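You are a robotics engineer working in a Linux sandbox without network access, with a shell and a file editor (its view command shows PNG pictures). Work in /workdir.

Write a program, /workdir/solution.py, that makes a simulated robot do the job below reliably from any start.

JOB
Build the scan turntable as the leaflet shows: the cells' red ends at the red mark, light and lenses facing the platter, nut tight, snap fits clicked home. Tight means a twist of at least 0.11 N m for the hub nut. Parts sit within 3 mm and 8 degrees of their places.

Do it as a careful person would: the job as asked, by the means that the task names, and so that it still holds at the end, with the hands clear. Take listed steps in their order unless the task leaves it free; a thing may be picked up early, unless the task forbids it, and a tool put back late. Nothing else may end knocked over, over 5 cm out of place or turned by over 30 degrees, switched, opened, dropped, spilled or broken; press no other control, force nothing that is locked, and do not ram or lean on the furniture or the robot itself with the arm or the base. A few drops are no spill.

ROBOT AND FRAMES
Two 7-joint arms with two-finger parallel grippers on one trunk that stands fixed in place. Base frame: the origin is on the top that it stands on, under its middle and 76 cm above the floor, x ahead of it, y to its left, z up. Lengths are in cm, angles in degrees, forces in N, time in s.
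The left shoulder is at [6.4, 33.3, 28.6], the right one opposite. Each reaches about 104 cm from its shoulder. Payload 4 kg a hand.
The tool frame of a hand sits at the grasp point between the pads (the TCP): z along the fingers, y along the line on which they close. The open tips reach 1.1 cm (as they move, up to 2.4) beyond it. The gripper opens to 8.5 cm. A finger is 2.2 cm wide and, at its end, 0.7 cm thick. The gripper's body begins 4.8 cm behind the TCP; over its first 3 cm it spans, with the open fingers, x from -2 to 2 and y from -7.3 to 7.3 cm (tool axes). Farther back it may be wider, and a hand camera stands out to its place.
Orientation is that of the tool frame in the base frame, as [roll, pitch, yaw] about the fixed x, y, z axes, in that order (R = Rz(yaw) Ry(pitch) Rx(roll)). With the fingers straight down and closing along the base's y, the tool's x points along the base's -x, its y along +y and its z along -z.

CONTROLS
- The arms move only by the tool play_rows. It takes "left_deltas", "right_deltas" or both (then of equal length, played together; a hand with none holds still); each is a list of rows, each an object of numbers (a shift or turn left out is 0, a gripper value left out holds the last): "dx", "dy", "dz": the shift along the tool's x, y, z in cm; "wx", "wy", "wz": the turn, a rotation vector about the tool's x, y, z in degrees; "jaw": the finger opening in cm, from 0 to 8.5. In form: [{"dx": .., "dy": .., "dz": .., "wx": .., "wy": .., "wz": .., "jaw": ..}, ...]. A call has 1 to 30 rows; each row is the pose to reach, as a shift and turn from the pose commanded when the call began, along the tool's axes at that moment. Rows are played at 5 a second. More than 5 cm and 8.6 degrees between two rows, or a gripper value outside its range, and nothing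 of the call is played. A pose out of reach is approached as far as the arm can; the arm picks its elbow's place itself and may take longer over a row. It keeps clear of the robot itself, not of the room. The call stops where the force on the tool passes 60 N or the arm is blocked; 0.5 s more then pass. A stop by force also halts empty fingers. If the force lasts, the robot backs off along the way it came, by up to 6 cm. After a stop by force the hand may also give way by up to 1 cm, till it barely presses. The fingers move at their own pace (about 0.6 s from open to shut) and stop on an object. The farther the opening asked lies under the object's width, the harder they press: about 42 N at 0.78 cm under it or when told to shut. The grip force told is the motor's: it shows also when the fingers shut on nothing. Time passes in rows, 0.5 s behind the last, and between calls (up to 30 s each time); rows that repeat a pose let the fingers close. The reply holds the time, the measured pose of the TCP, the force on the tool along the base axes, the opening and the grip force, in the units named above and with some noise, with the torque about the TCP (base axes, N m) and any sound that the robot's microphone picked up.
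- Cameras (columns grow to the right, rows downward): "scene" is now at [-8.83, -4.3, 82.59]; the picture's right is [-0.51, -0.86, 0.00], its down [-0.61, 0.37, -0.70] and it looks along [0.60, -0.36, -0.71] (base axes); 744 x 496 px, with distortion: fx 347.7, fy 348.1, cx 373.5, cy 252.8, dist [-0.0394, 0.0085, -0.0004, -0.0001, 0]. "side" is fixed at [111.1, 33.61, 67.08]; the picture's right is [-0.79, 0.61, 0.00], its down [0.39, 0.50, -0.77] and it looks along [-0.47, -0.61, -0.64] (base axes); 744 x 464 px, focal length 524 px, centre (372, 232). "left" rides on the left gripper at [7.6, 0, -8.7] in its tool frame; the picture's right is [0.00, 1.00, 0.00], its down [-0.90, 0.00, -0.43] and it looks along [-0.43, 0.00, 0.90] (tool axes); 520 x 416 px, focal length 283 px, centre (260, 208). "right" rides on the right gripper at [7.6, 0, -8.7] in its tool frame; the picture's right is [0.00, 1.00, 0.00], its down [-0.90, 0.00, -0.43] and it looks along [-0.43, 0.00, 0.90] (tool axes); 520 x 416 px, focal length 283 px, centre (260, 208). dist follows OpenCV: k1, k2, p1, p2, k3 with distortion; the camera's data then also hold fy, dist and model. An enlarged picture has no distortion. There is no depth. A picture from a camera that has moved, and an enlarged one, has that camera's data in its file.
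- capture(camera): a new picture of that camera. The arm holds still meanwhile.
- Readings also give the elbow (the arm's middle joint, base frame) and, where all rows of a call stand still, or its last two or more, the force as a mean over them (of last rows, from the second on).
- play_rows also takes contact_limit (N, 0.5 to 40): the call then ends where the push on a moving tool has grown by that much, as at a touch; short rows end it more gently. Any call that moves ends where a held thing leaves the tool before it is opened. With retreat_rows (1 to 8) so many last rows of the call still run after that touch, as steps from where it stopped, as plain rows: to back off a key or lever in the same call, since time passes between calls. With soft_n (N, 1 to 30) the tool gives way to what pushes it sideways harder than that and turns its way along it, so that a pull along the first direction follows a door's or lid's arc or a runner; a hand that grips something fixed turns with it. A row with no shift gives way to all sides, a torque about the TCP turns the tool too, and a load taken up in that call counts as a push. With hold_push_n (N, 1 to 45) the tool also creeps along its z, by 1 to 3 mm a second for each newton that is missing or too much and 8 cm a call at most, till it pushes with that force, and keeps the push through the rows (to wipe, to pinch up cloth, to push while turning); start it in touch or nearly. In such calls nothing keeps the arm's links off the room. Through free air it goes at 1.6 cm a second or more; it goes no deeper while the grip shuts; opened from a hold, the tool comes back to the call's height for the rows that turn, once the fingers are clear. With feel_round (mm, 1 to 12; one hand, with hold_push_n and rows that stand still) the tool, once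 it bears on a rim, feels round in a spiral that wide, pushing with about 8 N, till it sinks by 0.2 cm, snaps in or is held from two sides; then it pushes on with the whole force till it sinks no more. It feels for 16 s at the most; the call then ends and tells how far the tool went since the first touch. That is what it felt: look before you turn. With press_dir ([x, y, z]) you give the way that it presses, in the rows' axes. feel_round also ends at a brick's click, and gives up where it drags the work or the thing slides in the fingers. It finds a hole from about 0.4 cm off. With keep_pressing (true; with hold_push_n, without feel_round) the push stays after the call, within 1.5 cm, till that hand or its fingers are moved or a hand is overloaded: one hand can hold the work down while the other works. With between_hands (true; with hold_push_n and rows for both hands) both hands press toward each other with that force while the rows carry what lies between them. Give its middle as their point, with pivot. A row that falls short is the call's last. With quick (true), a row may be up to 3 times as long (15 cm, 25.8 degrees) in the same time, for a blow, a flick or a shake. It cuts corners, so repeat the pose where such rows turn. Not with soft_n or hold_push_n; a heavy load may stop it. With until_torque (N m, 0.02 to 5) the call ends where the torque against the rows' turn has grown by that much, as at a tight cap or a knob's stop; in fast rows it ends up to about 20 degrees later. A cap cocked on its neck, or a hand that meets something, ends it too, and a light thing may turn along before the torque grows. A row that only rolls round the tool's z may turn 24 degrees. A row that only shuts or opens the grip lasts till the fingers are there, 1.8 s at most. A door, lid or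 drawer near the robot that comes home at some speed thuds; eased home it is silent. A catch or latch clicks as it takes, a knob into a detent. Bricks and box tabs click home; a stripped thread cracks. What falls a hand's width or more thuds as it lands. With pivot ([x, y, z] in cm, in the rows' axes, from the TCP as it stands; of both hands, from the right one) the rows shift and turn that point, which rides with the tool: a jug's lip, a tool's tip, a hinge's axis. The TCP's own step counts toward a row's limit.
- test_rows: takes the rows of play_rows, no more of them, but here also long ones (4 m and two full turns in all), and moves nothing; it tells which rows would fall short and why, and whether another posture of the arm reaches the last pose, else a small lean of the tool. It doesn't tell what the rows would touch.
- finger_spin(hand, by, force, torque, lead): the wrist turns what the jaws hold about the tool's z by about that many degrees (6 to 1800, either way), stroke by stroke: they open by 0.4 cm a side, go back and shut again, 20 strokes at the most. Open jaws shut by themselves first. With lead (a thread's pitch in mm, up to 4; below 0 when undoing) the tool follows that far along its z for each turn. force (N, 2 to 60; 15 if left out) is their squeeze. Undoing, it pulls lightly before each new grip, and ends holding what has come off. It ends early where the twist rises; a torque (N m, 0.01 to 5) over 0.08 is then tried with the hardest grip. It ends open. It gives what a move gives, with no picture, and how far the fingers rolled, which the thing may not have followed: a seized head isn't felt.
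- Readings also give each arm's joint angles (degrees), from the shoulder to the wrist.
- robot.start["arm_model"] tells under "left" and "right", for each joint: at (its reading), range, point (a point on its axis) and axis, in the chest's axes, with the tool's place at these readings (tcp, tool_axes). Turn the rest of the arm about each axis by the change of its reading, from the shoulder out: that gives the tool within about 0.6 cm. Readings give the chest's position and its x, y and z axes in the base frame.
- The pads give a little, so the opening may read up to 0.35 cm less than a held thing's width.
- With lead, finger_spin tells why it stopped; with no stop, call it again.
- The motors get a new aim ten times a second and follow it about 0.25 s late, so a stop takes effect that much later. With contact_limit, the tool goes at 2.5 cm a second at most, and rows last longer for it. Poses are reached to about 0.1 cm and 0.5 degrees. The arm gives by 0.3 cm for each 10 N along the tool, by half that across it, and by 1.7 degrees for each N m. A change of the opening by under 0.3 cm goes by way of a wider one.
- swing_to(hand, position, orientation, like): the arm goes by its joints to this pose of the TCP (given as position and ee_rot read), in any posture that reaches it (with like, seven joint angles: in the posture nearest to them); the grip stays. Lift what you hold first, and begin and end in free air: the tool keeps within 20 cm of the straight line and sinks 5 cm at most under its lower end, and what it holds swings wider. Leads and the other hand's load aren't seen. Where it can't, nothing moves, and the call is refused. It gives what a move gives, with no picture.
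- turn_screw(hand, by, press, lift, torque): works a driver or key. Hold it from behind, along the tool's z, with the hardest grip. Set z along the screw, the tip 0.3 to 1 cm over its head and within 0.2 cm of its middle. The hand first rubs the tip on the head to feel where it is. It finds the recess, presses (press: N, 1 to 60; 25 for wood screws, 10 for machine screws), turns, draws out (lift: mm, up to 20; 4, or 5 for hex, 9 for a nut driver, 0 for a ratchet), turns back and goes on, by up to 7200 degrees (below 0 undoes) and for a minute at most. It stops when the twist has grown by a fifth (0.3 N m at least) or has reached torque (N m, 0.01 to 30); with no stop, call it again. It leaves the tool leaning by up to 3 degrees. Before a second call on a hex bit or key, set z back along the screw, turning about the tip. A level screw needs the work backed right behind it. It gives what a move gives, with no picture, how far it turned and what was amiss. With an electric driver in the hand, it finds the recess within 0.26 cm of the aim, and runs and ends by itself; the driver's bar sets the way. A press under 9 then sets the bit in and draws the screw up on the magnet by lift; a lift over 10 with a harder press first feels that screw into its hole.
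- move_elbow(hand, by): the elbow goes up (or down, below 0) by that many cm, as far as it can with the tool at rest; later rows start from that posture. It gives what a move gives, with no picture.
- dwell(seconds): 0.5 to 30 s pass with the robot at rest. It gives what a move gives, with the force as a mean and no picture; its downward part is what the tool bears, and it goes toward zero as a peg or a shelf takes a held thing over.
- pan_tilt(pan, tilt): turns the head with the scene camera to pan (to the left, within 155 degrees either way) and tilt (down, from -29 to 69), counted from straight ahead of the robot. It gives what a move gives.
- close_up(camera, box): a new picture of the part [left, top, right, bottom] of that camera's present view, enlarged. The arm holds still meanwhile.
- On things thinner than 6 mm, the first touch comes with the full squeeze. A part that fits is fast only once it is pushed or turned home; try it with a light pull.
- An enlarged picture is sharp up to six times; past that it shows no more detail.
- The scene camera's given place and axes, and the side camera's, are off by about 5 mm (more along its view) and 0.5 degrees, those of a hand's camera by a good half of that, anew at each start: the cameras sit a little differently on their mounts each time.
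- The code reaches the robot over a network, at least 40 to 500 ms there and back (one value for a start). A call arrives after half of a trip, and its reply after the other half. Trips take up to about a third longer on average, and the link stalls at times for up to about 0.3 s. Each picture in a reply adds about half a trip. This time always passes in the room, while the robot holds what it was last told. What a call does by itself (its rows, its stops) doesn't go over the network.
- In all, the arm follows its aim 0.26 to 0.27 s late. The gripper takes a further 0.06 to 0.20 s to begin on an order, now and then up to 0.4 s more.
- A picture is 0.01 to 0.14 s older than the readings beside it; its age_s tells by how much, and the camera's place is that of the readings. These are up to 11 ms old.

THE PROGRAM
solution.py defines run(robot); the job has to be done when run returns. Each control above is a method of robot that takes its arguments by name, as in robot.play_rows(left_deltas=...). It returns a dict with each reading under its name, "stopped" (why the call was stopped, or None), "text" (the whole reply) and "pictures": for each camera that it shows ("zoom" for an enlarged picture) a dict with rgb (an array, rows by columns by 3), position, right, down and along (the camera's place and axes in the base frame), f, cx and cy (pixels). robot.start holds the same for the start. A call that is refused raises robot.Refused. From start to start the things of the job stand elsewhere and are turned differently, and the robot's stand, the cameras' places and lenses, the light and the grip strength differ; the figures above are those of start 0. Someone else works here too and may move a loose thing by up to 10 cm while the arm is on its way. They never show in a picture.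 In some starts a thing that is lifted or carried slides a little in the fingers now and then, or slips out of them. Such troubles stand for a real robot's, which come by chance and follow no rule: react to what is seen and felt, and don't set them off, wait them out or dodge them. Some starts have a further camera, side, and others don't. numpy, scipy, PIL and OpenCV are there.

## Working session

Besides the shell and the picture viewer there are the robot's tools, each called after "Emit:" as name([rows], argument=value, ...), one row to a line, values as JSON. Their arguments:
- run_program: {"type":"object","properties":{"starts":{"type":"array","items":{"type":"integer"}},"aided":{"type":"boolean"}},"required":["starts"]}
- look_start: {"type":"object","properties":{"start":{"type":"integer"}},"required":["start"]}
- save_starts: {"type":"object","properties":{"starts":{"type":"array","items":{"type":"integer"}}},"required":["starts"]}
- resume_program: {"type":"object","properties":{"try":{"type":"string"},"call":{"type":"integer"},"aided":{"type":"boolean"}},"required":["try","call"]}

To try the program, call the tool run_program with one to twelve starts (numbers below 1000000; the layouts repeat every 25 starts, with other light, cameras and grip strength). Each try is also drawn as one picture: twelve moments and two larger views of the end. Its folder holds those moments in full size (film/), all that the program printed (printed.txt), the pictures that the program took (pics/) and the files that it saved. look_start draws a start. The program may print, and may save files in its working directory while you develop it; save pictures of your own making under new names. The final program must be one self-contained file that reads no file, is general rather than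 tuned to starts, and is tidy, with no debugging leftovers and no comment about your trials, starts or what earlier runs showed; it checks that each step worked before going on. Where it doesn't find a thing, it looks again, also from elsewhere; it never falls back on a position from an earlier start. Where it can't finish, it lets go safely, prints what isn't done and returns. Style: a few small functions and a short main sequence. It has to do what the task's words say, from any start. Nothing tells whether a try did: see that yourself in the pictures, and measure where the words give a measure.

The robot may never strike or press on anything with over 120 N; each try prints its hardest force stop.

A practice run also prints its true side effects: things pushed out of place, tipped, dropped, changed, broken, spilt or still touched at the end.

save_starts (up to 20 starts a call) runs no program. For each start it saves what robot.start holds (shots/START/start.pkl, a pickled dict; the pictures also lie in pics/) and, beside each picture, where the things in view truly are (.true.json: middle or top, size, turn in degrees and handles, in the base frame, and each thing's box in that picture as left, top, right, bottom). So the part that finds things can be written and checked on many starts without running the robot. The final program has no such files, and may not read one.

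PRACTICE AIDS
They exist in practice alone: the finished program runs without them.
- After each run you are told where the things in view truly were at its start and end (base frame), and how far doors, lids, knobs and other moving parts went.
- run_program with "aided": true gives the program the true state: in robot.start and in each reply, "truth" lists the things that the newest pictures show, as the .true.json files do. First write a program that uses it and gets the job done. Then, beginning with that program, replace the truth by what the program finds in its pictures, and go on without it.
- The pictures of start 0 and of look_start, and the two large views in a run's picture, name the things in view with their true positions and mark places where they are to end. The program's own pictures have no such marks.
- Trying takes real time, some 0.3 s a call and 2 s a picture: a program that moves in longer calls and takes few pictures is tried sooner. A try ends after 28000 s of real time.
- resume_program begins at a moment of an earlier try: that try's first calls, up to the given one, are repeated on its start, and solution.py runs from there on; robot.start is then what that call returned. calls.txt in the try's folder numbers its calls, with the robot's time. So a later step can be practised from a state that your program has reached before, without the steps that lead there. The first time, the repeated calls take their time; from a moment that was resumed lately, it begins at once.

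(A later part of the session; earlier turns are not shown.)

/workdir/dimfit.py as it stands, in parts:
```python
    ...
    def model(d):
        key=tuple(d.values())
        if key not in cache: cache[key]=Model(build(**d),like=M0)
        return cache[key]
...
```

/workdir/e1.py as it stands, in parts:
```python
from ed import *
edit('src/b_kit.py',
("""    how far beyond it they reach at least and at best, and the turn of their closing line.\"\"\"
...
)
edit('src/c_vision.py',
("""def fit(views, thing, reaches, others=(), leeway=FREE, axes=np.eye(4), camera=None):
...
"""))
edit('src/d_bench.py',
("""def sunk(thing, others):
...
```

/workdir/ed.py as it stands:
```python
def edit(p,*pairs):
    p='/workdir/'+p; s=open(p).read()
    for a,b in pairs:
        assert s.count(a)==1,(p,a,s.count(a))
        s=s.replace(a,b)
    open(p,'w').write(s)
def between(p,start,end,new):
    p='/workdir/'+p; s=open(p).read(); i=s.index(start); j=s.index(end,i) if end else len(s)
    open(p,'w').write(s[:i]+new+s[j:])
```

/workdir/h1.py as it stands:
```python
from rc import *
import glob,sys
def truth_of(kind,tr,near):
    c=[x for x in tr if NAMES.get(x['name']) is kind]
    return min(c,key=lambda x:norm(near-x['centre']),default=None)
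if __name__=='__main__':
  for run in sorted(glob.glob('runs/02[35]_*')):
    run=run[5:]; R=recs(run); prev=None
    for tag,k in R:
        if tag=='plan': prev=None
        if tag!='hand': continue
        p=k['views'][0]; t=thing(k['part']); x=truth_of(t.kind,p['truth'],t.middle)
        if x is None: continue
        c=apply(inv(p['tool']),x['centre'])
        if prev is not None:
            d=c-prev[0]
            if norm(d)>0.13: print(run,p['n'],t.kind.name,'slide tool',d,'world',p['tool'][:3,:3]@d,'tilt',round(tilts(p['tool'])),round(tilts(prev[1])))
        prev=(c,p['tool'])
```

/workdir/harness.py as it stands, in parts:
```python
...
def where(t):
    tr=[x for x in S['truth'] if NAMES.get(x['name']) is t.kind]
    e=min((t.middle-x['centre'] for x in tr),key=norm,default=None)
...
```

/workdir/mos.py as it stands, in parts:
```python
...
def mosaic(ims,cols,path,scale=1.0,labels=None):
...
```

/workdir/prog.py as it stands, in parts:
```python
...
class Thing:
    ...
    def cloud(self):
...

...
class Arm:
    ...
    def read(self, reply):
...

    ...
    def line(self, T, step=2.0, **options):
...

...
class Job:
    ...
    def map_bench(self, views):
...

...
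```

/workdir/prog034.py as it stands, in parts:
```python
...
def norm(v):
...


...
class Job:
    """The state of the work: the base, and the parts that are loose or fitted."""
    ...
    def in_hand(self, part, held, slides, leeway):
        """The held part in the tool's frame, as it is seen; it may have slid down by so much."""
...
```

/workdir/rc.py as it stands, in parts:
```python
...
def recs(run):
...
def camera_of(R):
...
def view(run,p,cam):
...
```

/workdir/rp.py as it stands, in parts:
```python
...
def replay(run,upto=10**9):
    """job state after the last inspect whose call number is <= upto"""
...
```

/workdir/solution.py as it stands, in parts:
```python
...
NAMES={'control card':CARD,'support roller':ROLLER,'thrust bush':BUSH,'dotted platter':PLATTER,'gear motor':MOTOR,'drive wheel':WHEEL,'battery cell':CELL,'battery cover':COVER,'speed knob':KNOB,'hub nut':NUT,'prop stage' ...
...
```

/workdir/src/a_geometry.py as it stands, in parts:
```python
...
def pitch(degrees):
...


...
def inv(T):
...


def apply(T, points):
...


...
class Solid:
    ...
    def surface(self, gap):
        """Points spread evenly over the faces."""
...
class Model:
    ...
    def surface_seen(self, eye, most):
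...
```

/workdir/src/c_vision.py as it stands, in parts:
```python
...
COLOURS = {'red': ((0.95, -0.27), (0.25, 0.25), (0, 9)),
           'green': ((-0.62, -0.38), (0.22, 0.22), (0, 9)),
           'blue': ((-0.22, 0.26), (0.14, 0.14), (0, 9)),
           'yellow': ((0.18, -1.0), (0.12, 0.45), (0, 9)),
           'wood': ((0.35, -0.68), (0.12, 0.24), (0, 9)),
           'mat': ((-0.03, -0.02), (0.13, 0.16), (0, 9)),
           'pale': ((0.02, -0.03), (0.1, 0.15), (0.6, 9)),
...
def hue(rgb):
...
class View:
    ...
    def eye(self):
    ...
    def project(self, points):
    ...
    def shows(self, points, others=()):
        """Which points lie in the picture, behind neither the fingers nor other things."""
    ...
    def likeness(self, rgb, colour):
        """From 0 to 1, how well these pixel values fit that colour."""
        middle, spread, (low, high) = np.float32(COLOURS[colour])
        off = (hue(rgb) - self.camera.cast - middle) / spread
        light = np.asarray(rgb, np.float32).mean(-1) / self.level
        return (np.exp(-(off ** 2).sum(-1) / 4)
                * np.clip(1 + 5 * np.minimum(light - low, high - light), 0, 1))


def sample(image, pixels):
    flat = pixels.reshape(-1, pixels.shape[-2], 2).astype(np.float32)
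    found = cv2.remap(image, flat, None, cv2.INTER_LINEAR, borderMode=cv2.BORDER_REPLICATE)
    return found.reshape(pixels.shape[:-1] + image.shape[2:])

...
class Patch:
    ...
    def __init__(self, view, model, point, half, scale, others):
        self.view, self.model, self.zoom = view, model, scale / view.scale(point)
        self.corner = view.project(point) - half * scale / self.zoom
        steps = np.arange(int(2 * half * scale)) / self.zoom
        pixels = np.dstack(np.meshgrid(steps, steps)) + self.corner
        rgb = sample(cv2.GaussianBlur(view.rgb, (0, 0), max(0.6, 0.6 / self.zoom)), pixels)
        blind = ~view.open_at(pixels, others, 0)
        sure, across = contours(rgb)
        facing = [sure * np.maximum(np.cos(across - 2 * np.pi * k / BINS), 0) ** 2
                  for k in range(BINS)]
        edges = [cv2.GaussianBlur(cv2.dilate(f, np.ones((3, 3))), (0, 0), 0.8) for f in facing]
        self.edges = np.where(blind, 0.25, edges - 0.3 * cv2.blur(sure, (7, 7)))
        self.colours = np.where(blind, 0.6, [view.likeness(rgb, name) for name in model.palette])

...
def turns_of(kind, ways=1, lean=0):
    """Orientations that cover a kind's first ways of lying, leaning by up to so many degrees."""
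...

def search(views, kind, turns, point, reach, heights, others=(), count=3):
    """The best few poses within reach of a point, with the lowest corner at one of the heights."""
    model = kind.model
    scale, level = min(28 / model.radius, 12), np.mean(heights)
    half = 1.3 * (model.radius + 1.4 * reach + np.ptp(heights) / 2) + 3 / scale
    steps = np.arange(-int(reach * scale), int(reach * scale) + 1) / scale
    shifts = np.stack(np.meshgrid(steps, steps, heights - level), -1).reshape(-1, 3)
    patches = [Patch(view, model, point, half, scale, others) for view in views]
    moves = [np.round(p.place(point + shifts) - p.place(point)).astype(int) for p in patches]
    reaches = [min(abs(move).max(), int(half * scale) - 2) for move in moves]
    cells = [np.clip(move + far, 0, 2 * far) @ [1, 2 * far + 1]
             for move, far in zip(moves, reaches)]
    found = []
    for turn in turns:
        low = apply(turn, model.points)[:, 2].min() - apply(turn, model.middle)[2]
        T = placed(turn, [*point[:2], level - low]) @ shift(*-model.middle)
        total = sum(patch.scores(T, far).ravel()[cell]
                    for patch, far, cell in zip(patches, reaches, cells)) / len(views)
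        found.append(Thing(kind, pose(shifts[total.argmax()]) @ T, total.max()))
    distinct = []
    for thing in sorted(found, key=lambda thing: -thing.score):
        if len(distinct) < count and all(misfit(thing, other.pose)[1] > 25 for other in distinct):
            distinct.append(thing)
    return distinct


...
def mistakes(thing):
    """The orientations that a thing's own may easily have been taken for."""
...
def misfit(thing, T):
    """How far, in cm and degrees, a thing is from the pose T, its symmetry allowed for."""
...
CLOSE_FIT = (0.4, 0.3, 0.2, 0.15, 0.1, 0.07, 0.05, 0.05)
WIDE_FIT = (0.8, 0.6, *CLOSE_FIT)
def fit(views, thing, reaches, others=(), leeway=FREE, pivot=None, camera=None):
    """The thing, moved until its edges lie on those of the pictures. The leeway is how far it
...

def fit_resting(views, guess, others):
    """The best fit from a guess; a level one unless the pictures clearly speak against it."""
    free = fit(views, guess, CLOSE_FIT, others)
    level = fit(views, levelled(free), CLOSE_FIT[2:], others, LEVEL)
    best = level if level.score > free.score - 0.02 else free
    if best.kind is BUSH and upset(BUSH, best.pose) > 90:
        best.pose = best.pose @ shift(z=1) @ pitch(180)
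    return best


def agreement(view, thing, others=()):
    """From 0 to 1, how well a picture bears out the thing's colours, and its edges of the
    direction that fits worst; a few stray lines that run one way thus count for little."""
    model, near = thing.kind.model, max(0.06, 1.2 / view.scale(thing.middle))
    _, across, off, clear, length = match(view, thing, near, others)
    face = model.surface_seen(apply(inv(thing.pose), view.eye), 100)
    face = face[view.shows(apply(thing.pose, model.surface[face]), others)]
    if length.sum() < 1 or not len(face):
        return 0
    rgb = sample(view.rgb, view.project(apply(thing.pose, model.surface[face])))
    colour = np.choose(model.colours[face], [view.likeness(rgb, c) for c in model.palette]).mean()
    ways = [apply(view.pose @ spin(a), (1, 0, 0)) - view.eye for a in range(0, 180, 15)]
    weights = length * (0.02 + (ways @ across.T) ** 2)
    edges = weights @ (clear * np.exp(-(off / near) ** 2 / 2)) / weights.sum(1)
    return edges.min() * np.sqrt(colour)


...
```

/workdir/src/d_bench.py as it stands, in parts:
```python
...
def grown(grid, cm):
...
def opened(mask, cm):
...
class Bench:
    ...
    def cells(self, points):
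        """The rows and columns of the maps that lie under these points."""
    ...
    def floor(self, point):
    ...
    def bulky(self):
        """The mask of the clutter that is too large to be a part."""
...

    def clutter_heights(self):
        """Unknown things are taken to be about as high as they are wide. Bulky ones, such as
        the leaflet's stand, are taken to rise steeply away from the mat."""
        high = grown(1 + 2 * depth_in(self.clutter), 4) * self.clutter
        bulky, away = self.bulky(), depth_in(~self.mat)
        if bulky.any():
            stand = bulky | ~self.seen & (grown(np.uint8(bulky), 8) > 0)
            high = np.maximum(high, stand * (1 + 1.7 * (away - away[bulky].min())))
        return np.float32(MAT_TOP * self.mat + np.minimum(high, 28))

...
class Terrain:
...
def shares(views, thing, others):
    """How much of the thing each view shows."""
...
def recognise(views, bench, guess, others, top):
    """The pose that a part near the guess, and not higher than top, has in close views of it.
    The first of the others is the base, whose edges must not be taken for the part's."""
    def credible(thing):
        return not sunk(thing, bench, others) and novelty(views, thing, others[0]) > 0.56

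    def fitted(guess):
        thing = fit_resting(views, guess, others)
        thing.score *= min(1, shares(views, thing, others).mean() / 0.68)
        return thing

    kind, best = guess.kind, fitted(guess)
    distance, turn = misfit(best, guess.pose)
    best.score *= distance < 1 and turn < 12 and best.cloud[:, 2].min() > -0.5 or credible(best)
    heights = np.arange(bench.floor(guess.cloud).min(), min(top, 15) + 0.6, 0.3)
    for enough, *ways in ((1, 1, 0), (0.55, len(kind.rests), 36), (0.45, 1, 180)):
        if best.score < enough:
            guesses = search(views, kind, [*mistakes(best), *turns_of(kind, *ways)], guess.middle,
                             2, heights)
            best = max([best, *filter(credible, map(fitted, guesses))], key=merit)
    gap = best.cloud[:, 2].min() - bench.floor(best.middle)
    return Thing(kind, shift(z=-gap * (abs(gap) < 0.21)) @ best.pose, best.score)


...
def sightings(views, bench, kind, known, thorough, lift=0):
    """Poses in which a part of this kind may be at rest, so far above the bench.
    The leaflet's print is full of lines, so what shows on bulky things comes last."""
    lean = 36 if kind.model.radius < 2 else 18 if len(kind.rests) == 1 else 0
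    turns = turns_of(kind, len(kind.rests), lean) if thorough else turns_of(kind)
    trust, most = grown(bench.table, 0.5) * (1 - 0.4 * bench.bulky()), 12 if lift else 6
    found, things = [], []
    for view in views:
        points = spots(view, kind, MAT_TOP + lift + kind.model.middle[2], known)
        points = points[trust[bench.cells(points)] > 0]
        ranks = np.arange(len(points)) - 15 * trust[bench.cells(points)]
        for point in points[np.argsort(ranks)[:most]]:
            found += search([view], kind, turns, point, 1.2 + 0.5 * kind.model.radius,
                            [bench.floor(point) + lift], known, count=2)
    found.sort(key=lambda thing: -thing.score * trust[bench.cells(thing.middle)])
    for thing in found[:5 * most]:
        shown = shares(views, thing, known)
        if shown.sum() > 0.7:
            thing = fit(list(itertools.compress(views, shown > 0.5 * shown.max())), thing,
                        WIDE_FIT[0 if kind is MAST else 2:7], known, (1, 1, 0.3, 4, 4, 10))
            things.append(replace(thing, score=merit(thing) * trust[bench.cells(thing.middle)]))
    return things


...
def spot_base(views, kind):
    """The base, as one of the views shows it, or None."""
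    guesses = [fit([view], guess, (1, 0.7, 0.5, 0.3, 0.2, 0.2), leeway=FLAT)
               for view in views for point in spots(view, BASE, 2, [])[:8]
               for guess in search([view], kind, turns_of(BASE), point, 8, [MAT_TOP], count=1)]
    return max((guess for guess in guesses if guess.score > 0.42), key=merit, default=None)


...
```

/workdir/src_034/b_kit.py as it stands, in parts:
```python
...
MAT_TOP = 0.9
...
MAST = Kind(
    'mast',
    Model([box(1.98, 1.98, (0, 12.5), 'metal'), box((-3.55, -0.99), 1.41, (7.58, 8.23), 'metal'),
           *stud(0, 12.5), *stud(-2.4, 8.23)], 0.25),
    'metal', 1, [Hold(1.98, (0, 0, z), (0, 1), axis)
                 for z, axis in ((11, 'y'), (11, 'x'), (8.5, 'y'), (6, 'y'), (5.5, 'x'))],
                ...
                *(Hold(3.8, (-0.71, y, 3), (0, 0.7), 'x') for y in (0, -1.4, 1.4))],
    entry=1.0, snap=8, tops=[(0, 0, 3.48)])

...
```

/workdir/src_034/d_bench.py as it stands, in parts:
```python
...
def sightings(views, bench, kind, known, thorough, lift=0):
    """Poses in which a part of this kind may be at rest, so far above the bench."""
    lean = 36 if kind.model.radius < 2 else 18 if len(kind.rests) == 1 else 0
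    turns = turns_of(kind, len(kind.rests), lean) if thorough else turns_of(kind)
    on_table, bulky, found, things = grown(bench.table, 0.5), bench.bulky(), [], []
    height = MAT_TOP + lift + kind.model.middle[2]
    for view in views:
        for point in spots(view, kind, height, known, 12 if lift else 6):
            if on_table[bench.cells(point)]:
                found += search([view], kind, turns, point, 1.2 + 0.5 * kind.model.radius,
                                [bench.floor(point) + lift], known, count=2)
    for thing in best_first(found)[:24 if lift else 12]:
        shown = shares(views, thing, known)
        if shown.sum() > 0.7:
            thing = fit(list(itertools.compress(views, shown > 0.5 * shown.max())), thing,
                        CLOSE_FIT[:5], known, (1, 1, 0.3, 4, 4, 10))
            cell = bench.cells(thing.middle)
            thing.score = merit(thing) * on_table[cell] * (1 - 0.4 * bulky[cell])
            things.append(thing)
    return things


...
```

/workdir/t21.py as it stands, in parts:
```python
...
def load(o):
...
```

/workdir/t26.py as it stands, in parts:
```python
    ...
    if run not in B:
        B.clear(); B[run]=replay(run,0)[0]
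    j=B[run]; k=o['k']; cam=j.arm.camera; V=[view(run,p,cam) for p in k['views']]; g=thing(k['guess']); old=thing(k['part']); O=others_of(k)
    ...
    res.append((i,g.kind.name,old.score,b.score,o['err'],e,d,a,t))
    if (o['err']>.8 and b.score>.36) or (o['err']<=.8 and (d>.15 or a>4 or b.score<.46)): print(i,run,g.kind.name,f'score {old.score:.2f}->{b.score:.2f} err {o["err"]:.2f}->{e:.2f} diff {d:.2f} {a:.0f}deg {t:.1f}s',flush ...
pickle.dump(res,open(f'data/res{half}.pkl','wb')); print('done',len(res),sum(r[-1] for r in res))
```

View /workdir/tmp.png

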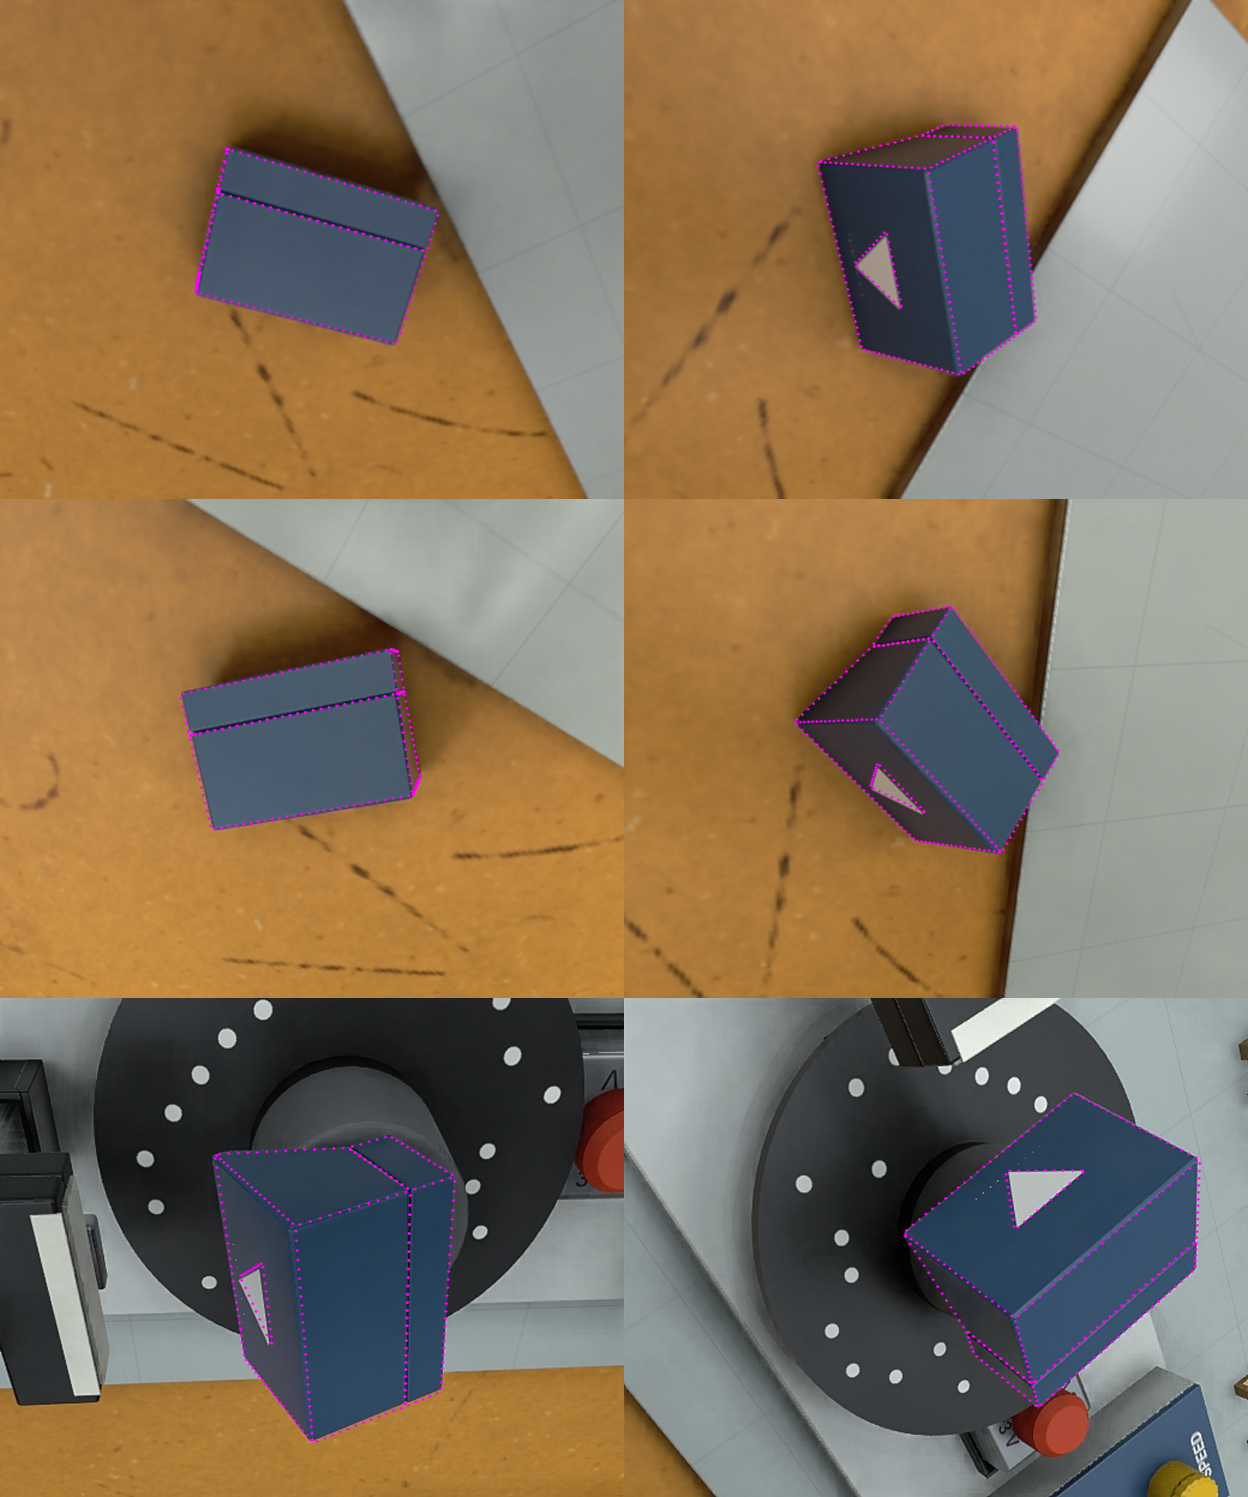

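```bash
cd /workdir && cat > t29.py <<'EOF'
from rp import *
from t21 import feats,D,load
import matplotlib; matplotlib.use('Agg'); import matplotlib.pyplot as plt
H={}
for i,o in enumerate(D):
    if o['err']>.3 or i in(252,397,253,275,127,414): continue
    V,t,O=load(o); m=t.kind.model
    wood=t.cloud[:,2].min()<.4
    for v in V:
        f=m.surface_seen(apply(inv(t.pose),v.eye),60); f=f[v.shows(apply(t.pose,m.surface[f]),O)]
        if not len(f): continue
        rgb=sample(v.rgb,v.project(apply(t.pose,m.surface[f])))
        for c,name in enumerate(m.palette):
            x=rgb[m.colours[f]==c]
            if name!='hole' and len(x): H.setdefault((name,wood),[]).append(np.c_[hue(x)-v.camera.cast,x.mean(1)/v.level,v.likeness(x,name)])
names=sorted({k[0] for k in H}); fig,ax=plt.subplots(4,4,figsize=(15,14))
for n,name in enumerate(names):
    for w in (0,1):
        a=ax.ravel()[2*n+w]
        if (name,w) in H:
            X=np.vstack(H[name,w]); X=X[np.random.permutation(len(X))[:1500]]; a.scatter(X[:,0],X[:,1],c=X[:,2],s=4,vmin=0,vmax=1.2,cmap='turbo'); a.set_title(f'{name} wood={w} lik {X[:,3].mean():.2f}')
            (x,y),(sx,sy),_=COLOURS[name]; t=np.linspace(0,6.3,50); a.plot(x+1.67*sx*np.cos(t),y+1.67*sy*np.sin(t),'k')
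        a.set_xlim(-1.2,1.6); a.set_ylim(-2,1); a.grid()
plt.tight_layout(); plt.savefig('tmp.png',dpi=80)
EOF
python t29.py
```

```text
Traceback (most recent call last):
  File "/workdir/t29.py", line 3, in <module>
    import matplotlib; matplotlib.use('Agg'); import matplotlib.pyplot as plt
    ^^^^^^^^^^^^^^^^^
ModuleNotFoundError: No module named 'matplotlib'
```

View /workdir/tmp.png

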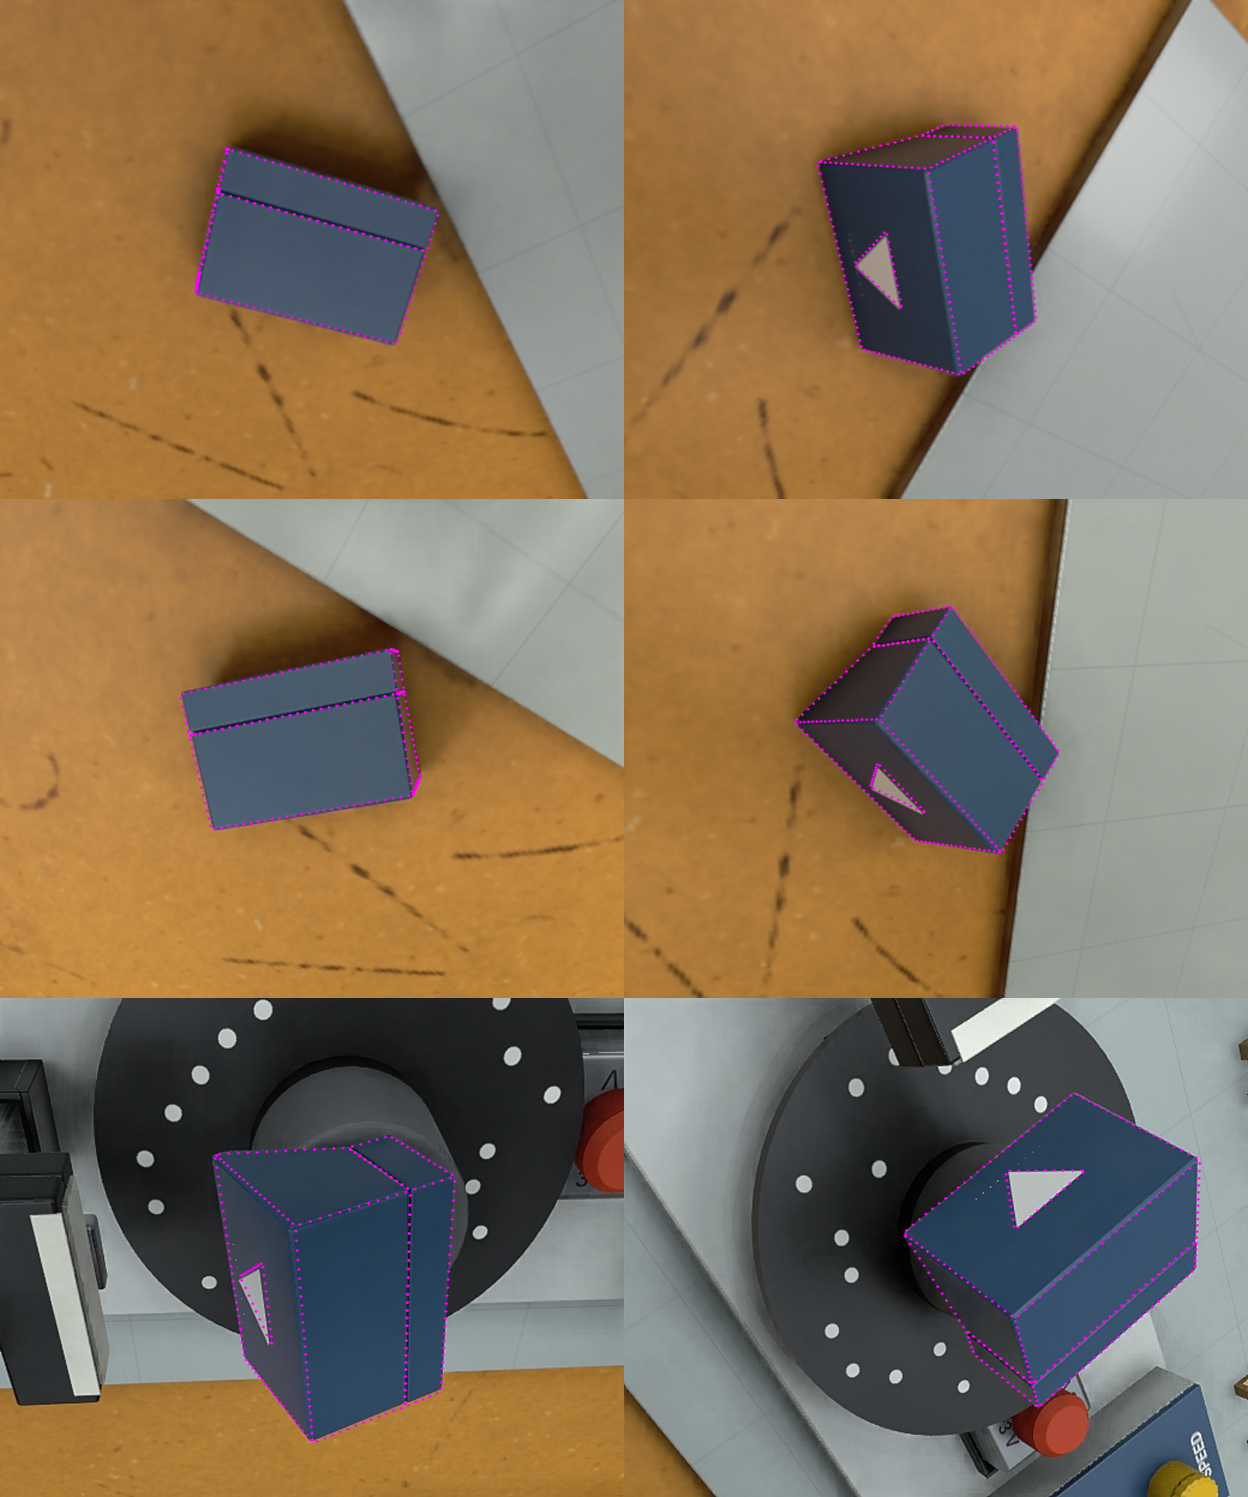

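```bash
cd /workdir && python - <<'EOF'
s=open('t29.py').read().replace("import matplotlib; matplotlib.use('Agg'); import matplotlib.pyplot as plt\n","")
s=s[:s.index('names=sorted')]+'''pickle.dump(H,open('data/H.pkl','wb'))
ims=[]; P=lambda x,y:(int((x+1.2)*100),int((1-y)*100))
lut=cv2.applyColorMap(np.arange(256,dtype=np.uint8)[:,None],cv2.COLORMAP_TURBO)[:,0,::-1]
for name in sorted({k[0] for k in H}):
    for w in (0,1):
        im=np.full((300,280,3),255,np.uint8)
        for g in np.arange(-2,2,.5): cv2.line(im,P(g,-3),P(g,3),(220,)*3 if g else (90,)*3); cv2.line(im,P(-3,g),P(3,g),(220,)*3 if g else (90,)*3)
        if (name,w) in H:
            X=np.vstack(H[name,w]); X=X[np.random.permutation(len(X))[:1500]]
            for x in X: cv2.circle(im,P(x[0],x[1]),1,[int(c) for c in lut[int(min(x[2]/1.2,1)*255)]],-1)
            (x,y),(sx,sy),_=COLOURS[name]; cv2.ellipse(im,P(x,y),(int(167*sx),int(167*sy)),0,0,360,(0,0,0))
            cv2.putText(im,f'{name} wood={w} {X[:,3].mean():.2f}',(5,15),0,.5,(0,0,0))
        ims.append(im)
mosaic(ims,4,'tmp.png')
'''
open('t29.py','w').write(s)
EOF
python t29.py
```

```text
(no output)
```

View /workdir/tmp.png

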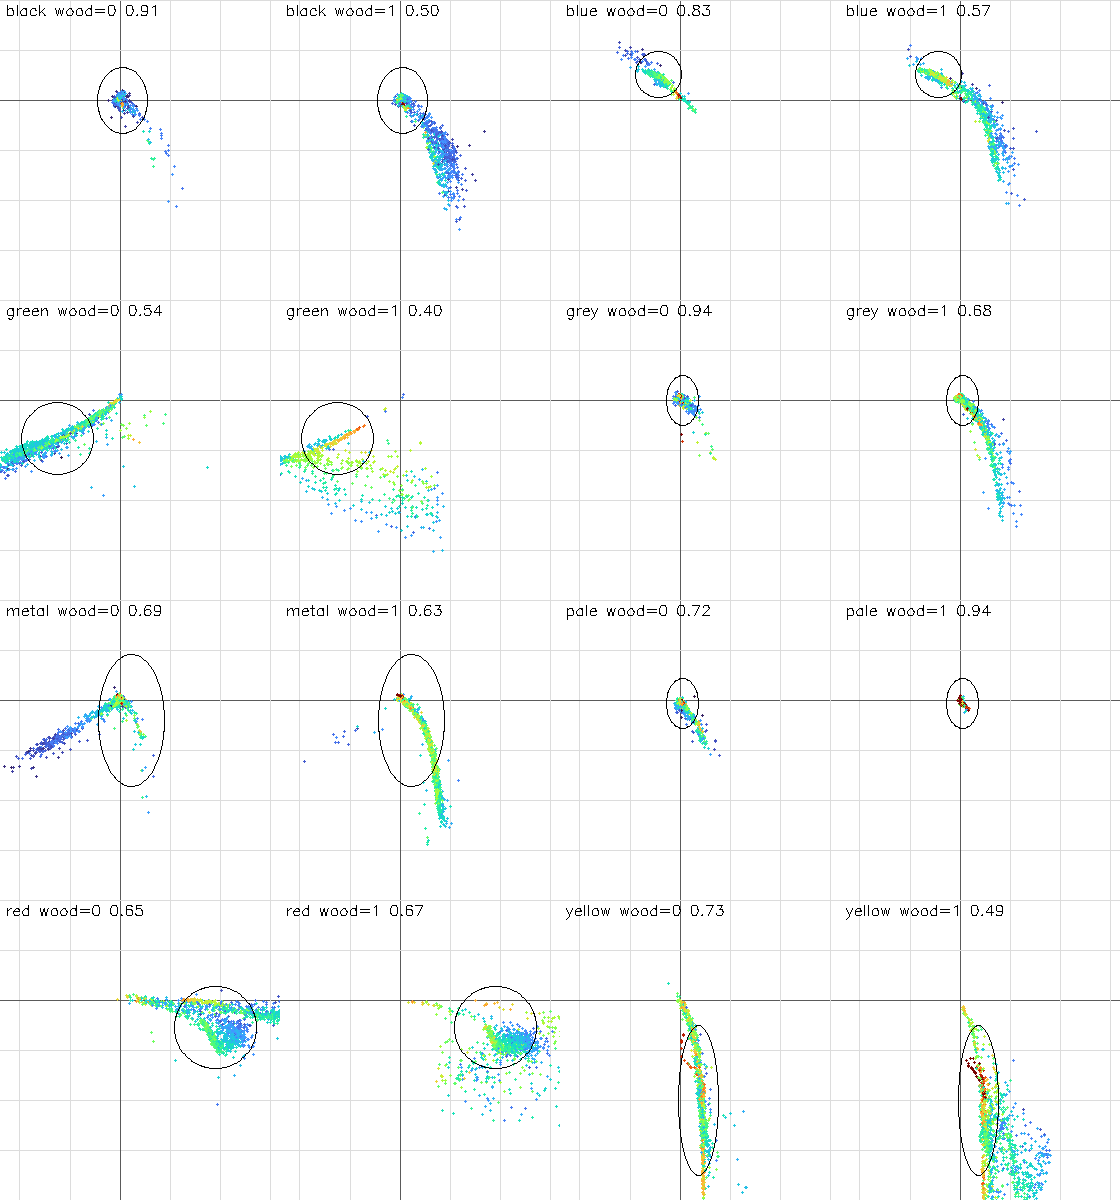

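```bash
cd /workdir && python - <<'EOF'
from ed import *
edit('src/c_vision.py',
("'green': ((-0.62, -0.38), (0.22, 0.22), (0, 9)),","'green': ((-0.78, -0.45), (0.32, 0.22), (0, 9)),"),
("           'mat': (","           'dark wood': ((0.35, -0.5), (0.15, 0.45), (0, 0.36)),\n           'mat': ("),
('''                * np.clip(1 + 5 * np.minimum(light - low, high - light), 0, 1))
''','''                * np.clip(1 + 5 * np.minimum(light - low, high - light), 0, 1))

    def suits(self, rgb, model):
        """The likeness to each of a model's colours; any glossy face may mirror the table."""
        mirrored = 0.7 * self.likeness(rgb, 'dark wood')
        return np.maximum([self.likeness(rgb, colour) for colour in model.palette], mirrored)
'''),
("np.where(blind, 0.6, [view.likeness(rgb, name) for name in model.palette])","np.where(blind, 0.6, view.suits(rgb, model))"),
("[view.likeness(rgb, c) for c in model.palette]).mean()","view.suits(rgb, model)).mean()"),
('''    free = fit(views, guess, CLOSE_FIT, others)
''','''    free = fit(views, guess, reaches, others)
'''),
("def fit_resting(views, guess, others):","def fit_resting(views, guess, reaches, others):"),
("free.score - 0.02","free.score - 0.045"))
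edit('src/b_kit.py',("    entry=1.0, snap=8, tops=[(0, 0, 3.48)])","    entry=1.0, snap=8, tops=[(0, 0, 3.48)], rests=(np.eye(4), pitch(-66)))"))
edit('src/d_bench.py',
('''    def clutter_heights(self):''','''    def trust(self):
        """For each cell, how far a match there is to be believed: the leaflet is full of lines."""
        return 1 - 0.3 * opened(self.bulky(), 6)

    def clutter_heights(self):'''),
('''    """Poses in which a part of this kind may be at rest, so far above the bench.
    The leaflet's print is full of lines, so what shows on bulky things comes last."""''','''    """Poses in which a part of this kind may be at rest, so far above the bench."""'''),
("grown(bench.table, 0.5) * (1 - 0.4 * bench.bulky())","grown(bench.table, 0.5) * bench.trust()"),
("- 15 * trust","- 20 * trust"),
("if kind.model.radius < 2 else 18 if len(kind.rests) == 1 else 0","if kind.model.radius < 2 else 0 if kind is MAST else 18"))
between('src/d_bench.py','    def fitted(guess):','    gap = best.cloud','''    def fitted(guess, reaches):
        thing = fit_resting(views, guess, reaches, others)
        shown = min(1, shares(views, thing, others).mean() / 0.68)
        return replace(thing, score=thing.score * shown * trust[bench.cells(thing.middle)])

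    kind, trust = guess.kind, bench.trust()
    best = fitted(guess, CLOSE_FIT)
    distance, turn = misfit(best, guess.pose)
    best.score *= distance < 1 and turn < 12 and best.cloud[:, 2].min() > -0.5 or credible(best)
    heights = np.arange(bench.floor(guess.cloud).min(), min(top, 15) + 0.6, 0.3)
    for enough, *ways in ((1, 1, 0), (0.62, len(kind.rests), 36), (0.53, 1, 180)):
        if best.score < enough:
            guesses = search(views, kind, [*mistakes(best), *turns_of(kind, *ways)], guess.middle,
                             2, heights, count=4)
            fits = itertools.starmap(fitted, itertools.product(guesses, (CLOSE_FIT, WIDE_FIT)))
            best = max([best, *filter(credible, fits)], key=merit)
''')
edit('src/c_vision.py',("heights, others=(), count=3):","heights, others=(), count=1):"))
edit('src/d_bench.py',("[MAT_TOP], count=1)]","[MAT_TOP])]"))
EOF
python build.py; python lint.py
sed -i 's/b.score<.46/b.score<.52/' t26.py
python - <<'EOF'
s=open('/workdir/t26.py').read()
s=s.replace("B.clear(); B[run]=replay(run,0)[0]","B.clear(); B[run]=replay(run,0)[0]; j=B[run]; j.map_bench([view(run,p,j.arm.camera) for p in j.R[0][1]['views']][:-6])")
open('/workdir/t26.py','w').write(s)
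EOF
(timeout 3000 python t26.py 0 > o1.txt 2>&1 & timeout 3000 python t26.py 1 > o2.txt 2>&1; wait); cat o1.txt o2.txt
```

```text
1935 lines
BIG match 29
Still running in the background as job /tmp/bash_jobs.1000/7bdfa23ee317 (pid 4881).
```

```bash
cd /workdir && cat o1.txt o2.txt; python - <<'EOF'
import pickle,numpy as np
R=pickle.load(open('/workdir/data/res0.pkl','rb'))+pickle.load(open('/workdir/data/res1.pkl','rb'))
for k in sorted({r[1] for r in R}):
    X=np.array([r[2:] for r in R if r[1]==k and r[4]<=.8]); print(k,len(X),'score min/p15/med',np.percentile(X[:,1],[0,15,50]).round(2),'err old/new mean',X[:,2:4].mean(0).round(3),'max',X[:,2:4].max(0).round(2),'t',X[:,-1].mean().round(1),X[:,-1].max().round(1))
print(np.sort([r[3] for r in R if r[4]>.8]).round(2))
EOF
```

```text
2 029_start27 cell score 0.60->0.75 err 0.31->0.08 diff 0.24 0deg 1.0s
47 029_start33 mast score 0.53->0.50 err 0.06->0.05 diff 0.01 0deg 5.4s
48 029_start33 mast score 0.44->0.46 err 0.05->0.05 diff 0.01 0deg 5.2s
83 030_start118 mast score 0.44->0.53 err 6.21->0.30 diff 6.34 115deg 6.5s
158 032_start50 knob score 0.43->0.51 err 0.04->0.04 diff 0.00 0deg 3.4s
238 033_start58 roller score 0.69->0.73 err 0.14->0.12 diff 0.21 0deg 1.1s
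242 033_start58 mast score 0.57->0.56 err 1.83->0.05 diff 1.81 90deg 3.2s
243 033_start58 mast score 0.69->0.59 err 1.79->0.03 diff 1.78 90deg 3.5s
259 033_start66 light score 0.63->0.72 err 0.10->0.11 diff 0.02 180deg 1.5s
274 033_start72 mast score 0.47->0.51 err 0.09->0.09 diff 0.00 0deg 6.5s
275 033_start72 camera head score 0.42->0.68 err -1.00->-1.00 diff 0.29 11deg 2.8s
295 034_start63 light score 0.49->0.63 err 0.08->0.05 diff 0.09 4deg 1.2s
399 034_start86 motor score 0.56->0.64 err 0.02->0.15 diff 0.16 4deg 1.6s
412 034_start86 light score 0.49->0.40 err 38.58->39.11 diff 3.17 40deg 7.4s
414 034_start86 light score 0.51->0.66 err 0.13->0.11 diff 0.06 179deg 1.1s
done 227 516.2018518640003
15 029_start28 stage score 0.48->0.49 err 0.04->0.04 diff 0.00 0deg 2.3s
127 030_start47 camera head score 0.41->0.65 err -1.00->-1.00 diff 0.71 180deg 2.8s
195 032_start70 roller score 0.71->0.72 err 0.13->0.11 diff 0.21 0deg 1.4s
227 033_start56 mast score 0.49->0.50 err 0.07->0.07 diff 0.00 0deg 5.6s
245 033_start60 cell score 0.61->0.75 err 0.32->0.09 diff 0.26 0deg 1.0s
252 033_start60 camera head score 0.45->0.61 err -1.00->-1.00 diff 0.01 180deg 2.1s
253 033_start60 camera head score 0.43->0.66 err -1.00->-1.00 diff 0.28 7deg 4.0s
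392 034_start85 motor score 0.72->0.66 err 0.14->0.10 diff 0.04 5deg 1.6s
397 034_start85 camera head score 0.42->0.55 err -1.00->-1.00 diff 0.00 180deg 3.3s
done 208 471.2322759069996
bush 32 score min/p15/med [0.59 0.65 0.72] err old/new mean [0.055 0.056] max [0.14 0.14] t 0.7 1.8
camera head 35 score min/p15/med [0.55 0.65 0.68] err old/new mean [-1. -1.] max [-1. -1.] t 1.5 4.0
cell 46 score min/p15/med [0.62 0.66 0.69] err old/new mean [0.078 0.068] max [0.32 0.14] t 1.3 2.3
control card 64 score min/p15/med [0.56 0.6  0.63] err old/new mean [0.073 0.073] max [0.13 0.13] t 2.0 3.8
cover 13 score min/p15/med [0.7  0.72 0.75] err old/new mean [0.07 0.07] max [0.1 0.1] t 1.5 2.0
drive wheel 26 score min/p15/med [0.7  0.74 0.79] err old/new mean [0.066 0.066] max [0.1 0.1] t 0.8 1.1
knob 20 score min/p15/med [0.51 0.61 0.66] err old/new mean [0.069 0.069] max [0.15 0.15] t 1.2 3.4
light 34 score min/p15/med [0.62 0.64 0.69] err old/new mean [0.087 0.083] max [0.14 0.16] t 1.5 3.3
mast 43 score min/p15/med [0.46 0.53 0.57] err old/new mean [0.05 0.05] max [0.1 0.1] t 3.4 6.8
motor 12 score min/p15/med [0.63 0.65 0.68] err old/new mean [0.089 0.098] max [0.14 0.15] t 1.3 1.6
nut 10 score min/p15/med [0.73 0.75 0.84] err old/new mean [0.059 0.059] max [0.09 0.09] t 1.0 1.4
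platter 7 score min/p15/med [0.67 0.69 0.73] err old/new mean [0.047 0.047] max [0.07 0.07] t 0.9 1.3
roller 25 score min/p15/med [0.61 0.62 0.66] err old/new mean [0.102 0.1  ] max [0.15 0.15] t 1.5 3.2
stage 18 score min/p15/med [0.49 0.83 0.86] err old/new mean [0.06 0.06] max [0.1 0.1] t 0.9 2.3
[0.16 0.17 0.19 0.2  0.2  0.2  0.22 0.22 0.22 0.23 0.24 0.24 0.24 0.24
 0.24 0.24 0.24 0.25 0.25 0.25 0.25 0.26 0.26 0.27 0.27 0.27 0.27 0.27
 0.27 0.27 0.27 0.28 0.28 0.29 0.29 0.3  0.3  0.3  0.3  0.31 0.31 0.32
 0.32 0.34 0.34 0.34 0.4  0.53 0.56 0.59]
```

```bash
cd /workdir && python t27.py 259 412 397; grep -n "light" runs/033_start66/log.txt | cut -c1-150 | tail -8; cat > t30.py <<'EOF'
# in-hand regression: old and new slide estimates against the truth
from rp import *
import prog034 as old
class A: pass
n=0; rows=[]
for run in sys.argv[1:]:
    R=recs(run); cam=camera_of(R); prev=None
    for tag,k in R:
        if tag=='plan': prev=None
        if tag!='hand': continue
        p=k['views'][0]; v=view(run,p,cam); t=thing(k['part']); seen=thing(k['seen'])
        tr=[x for x in p['truth'] if NAMES.get(x['name']) is t.kind]
        c=apply(inv(p['tool']),min(tr,key=lambda x:norm(t.middle-x['centre']))['centre']) if tr else None
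        j=A(); j.arm=A(); j.arm.pose=p['tool']; j.arm.picture=lambda *a:v
        if prev is None:
            b=Job.in_hand(j,t,k['held'],[0],(0.06,0.06,0.06,1,1,1)); prev=(b,seen,c)
        else:
            b=prev[0]; a=Job.in_hand(j,t,b.pose,np.arange(0,1.1,.15),(0.003,0.003,0.2,0.3,0.3,0.3))
            def est(a,b):
                d,turn=misfit(a,b.pose); return (a.middle-b.middle)*((d>.12 or turn>2) and a.score>.7*b.score)
            en,eo=est(a,b),est(seen,prev[1]); true=c-prev[2] if c is not None and prev[2] is not None else None
            n+=1
            if norm(en-eo)>.1 or true is not None and norm(true)>.15: print(run,p['n'],t.kind.name,'true',true,'old',eo,'new',en,f'{b.score:.2f} {a.score:.2f} (old {prev[1].score:.2f} {seen.score:.2f})')
            prev=None
print(n)
EOF
(python t30.py $(ls runs | grep -E '^03[23]_') > o1.txt 2>&1 & python t30.py $(ls runs | grep -E '^03[04]_') > o2.txt 2>&1; wait); cat o1.txt o2.txt
```

```text
259 old [0.86 0.85 0.63 0.81 0.78 0.55] 167.0 new [0.79 0.76 0.35 0.73 0.71 0.5 ] 13.0 guess 11.0
412 old [0.51 0.46 0.99 0.49 0.45 0.95] 17.0 new [0.59 0.52 0.84 0.54 0.53 0.79] 0.0 guess 23.0
397 old [0.57 0.53 0.61 0.55 0.5  0.58] 0.0 new [0.78 0.71 0.38 0.73 0.68 0.4 ] 0.0 guess 1.0
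2:[57 132s] loose card(-40,-16)0.55 cell(-16,-12)0.64 cell(-18,-17)0.59 cover(-34,8)0.71 knob(-11,-10)0.78 motor(-45,-2)0.65 wheel(-34,-8)0.62 bush(33
206:[550 1315s] == light
207:[557 1335s]   inspect light at [41.52 -6.94 -0.55] upset 166.7 score 0.63 err [-0.06  0.04 -0.07] moved 1.84
212:[585 1388s]   inspect light at [ 34.05 -11.94   1.21] upset 90.0 score 0.85 err [-0.05 -0.02  0.  ] moved 2.02
217:[614 1441s]   inspect light at [ 29.97 -11.95  -0.13] upset 3.0 score 0.83 err [ 0.04 -0.01  0.06] moved 0.06
226:[641 1489s]   inspect light at [6.92 0.05 9.25] upset 2.6 score 0.84 err [-0.02 -0.01  0.05] moved 0.07
227:[641 1489s] DONE light [-0.02 -0.04  0.02] 2.6deg cpu 108 real 2802
032_start59 85 control card true [0.02 0.01 0.34] old [-0.   -0.    0.19] new [-0.   -0.    0.22] 0.63 0.61 (old 0.52 0.44)
032_start70 146 cell true [-0.02 -0.02  0.27] old [ 0.   -0.    0.24] new [ 0.   -0.    0.24] 0.67 0.69 (old 0.50 0.55)
033_start58 761 mast true [-0.09  0.11 -0.07] old [0. 0. 0.] new [0. 0. 0.] 0.68 0.69 (old 0.69 0.69)
033_start71 559 light true [-0.15  0.04 -0.05] old [-0. -0.  0.] new [-0. -0.  0.] 0.90 0.90 (old 0.89 0.89)
033_start71 592 camera head true None old [ 0.   -0.    0.23] new [-0. -0. -0.] 0.47 0.56 (old 0.53 0.56)
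033_start87 603 light true [-0.06 -0.09  0.53] old [0.  0.  0.5] new [0.   0.   0.51] 0.87 0.86 (old 0.86 0.84)
309
030_start40 125 cell true [-0.07 -0.02  0.29] old [-0. -0.  0.] new [-0. -0.  0.] 0.70 0.41 (old 0.49 0.28)
030_start47 636 camera head true None old [0.09 0.   0.11] new [0. 0. 0.] 0.29 0.27 (old 0.26 0.43)
030_start48 539 stage true [-0.09 -0.02 -0.36] old [-0.   -0.   -0.33] new [-0.   -0.   -0.33] 0.88 0.89 (old 0.90 0.90)
034_start63 352 roller true [-0.03  0.01 -0.15] old [-0.  0. -0.] new [-0.  0. -0.] 0.65 0.68 (old 0.48 0.58)
034_start63 542 mast true [-0.06  0.07  0.53] old [0.03 0.01 0.41] new [0.03 0.01 0.41] 0.68 0.79 (old 0.71 0.77)
034_start65 72 control card true [-0.1  -0.02  0.57] old [-0.    0.    0.49] new [-0.    0.    0.49] 0.63 0.66 (old 0.45 0.47)
034_start83 505 mast true [ 0.07 -0.09  0.26] old [-0. -0.  0.] new [-0. -0.  0.] 0.64 0.39 (old 0.66 0.37)
034_start85 215 knob true [ 0.1  -0.    0.16] old [ 0.13 -0.    0.22] new [ 0.13 -0.    0.22] 0.77 0.72 (old 0.70 0.67)
034_start85 250 motor true [0.12 0.1  0.02] old [-0.  0. -0.] new [-0.  0. -0.] 0.77 0.70 (old 0.73 0.70)
034_start86 535 mast true [ 0.15  0.01 -0.08] old [ 0. -0. -0.] new [ 0. -0. -0.] 0.71 0.80 (old 0.73 0.77)
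379
```

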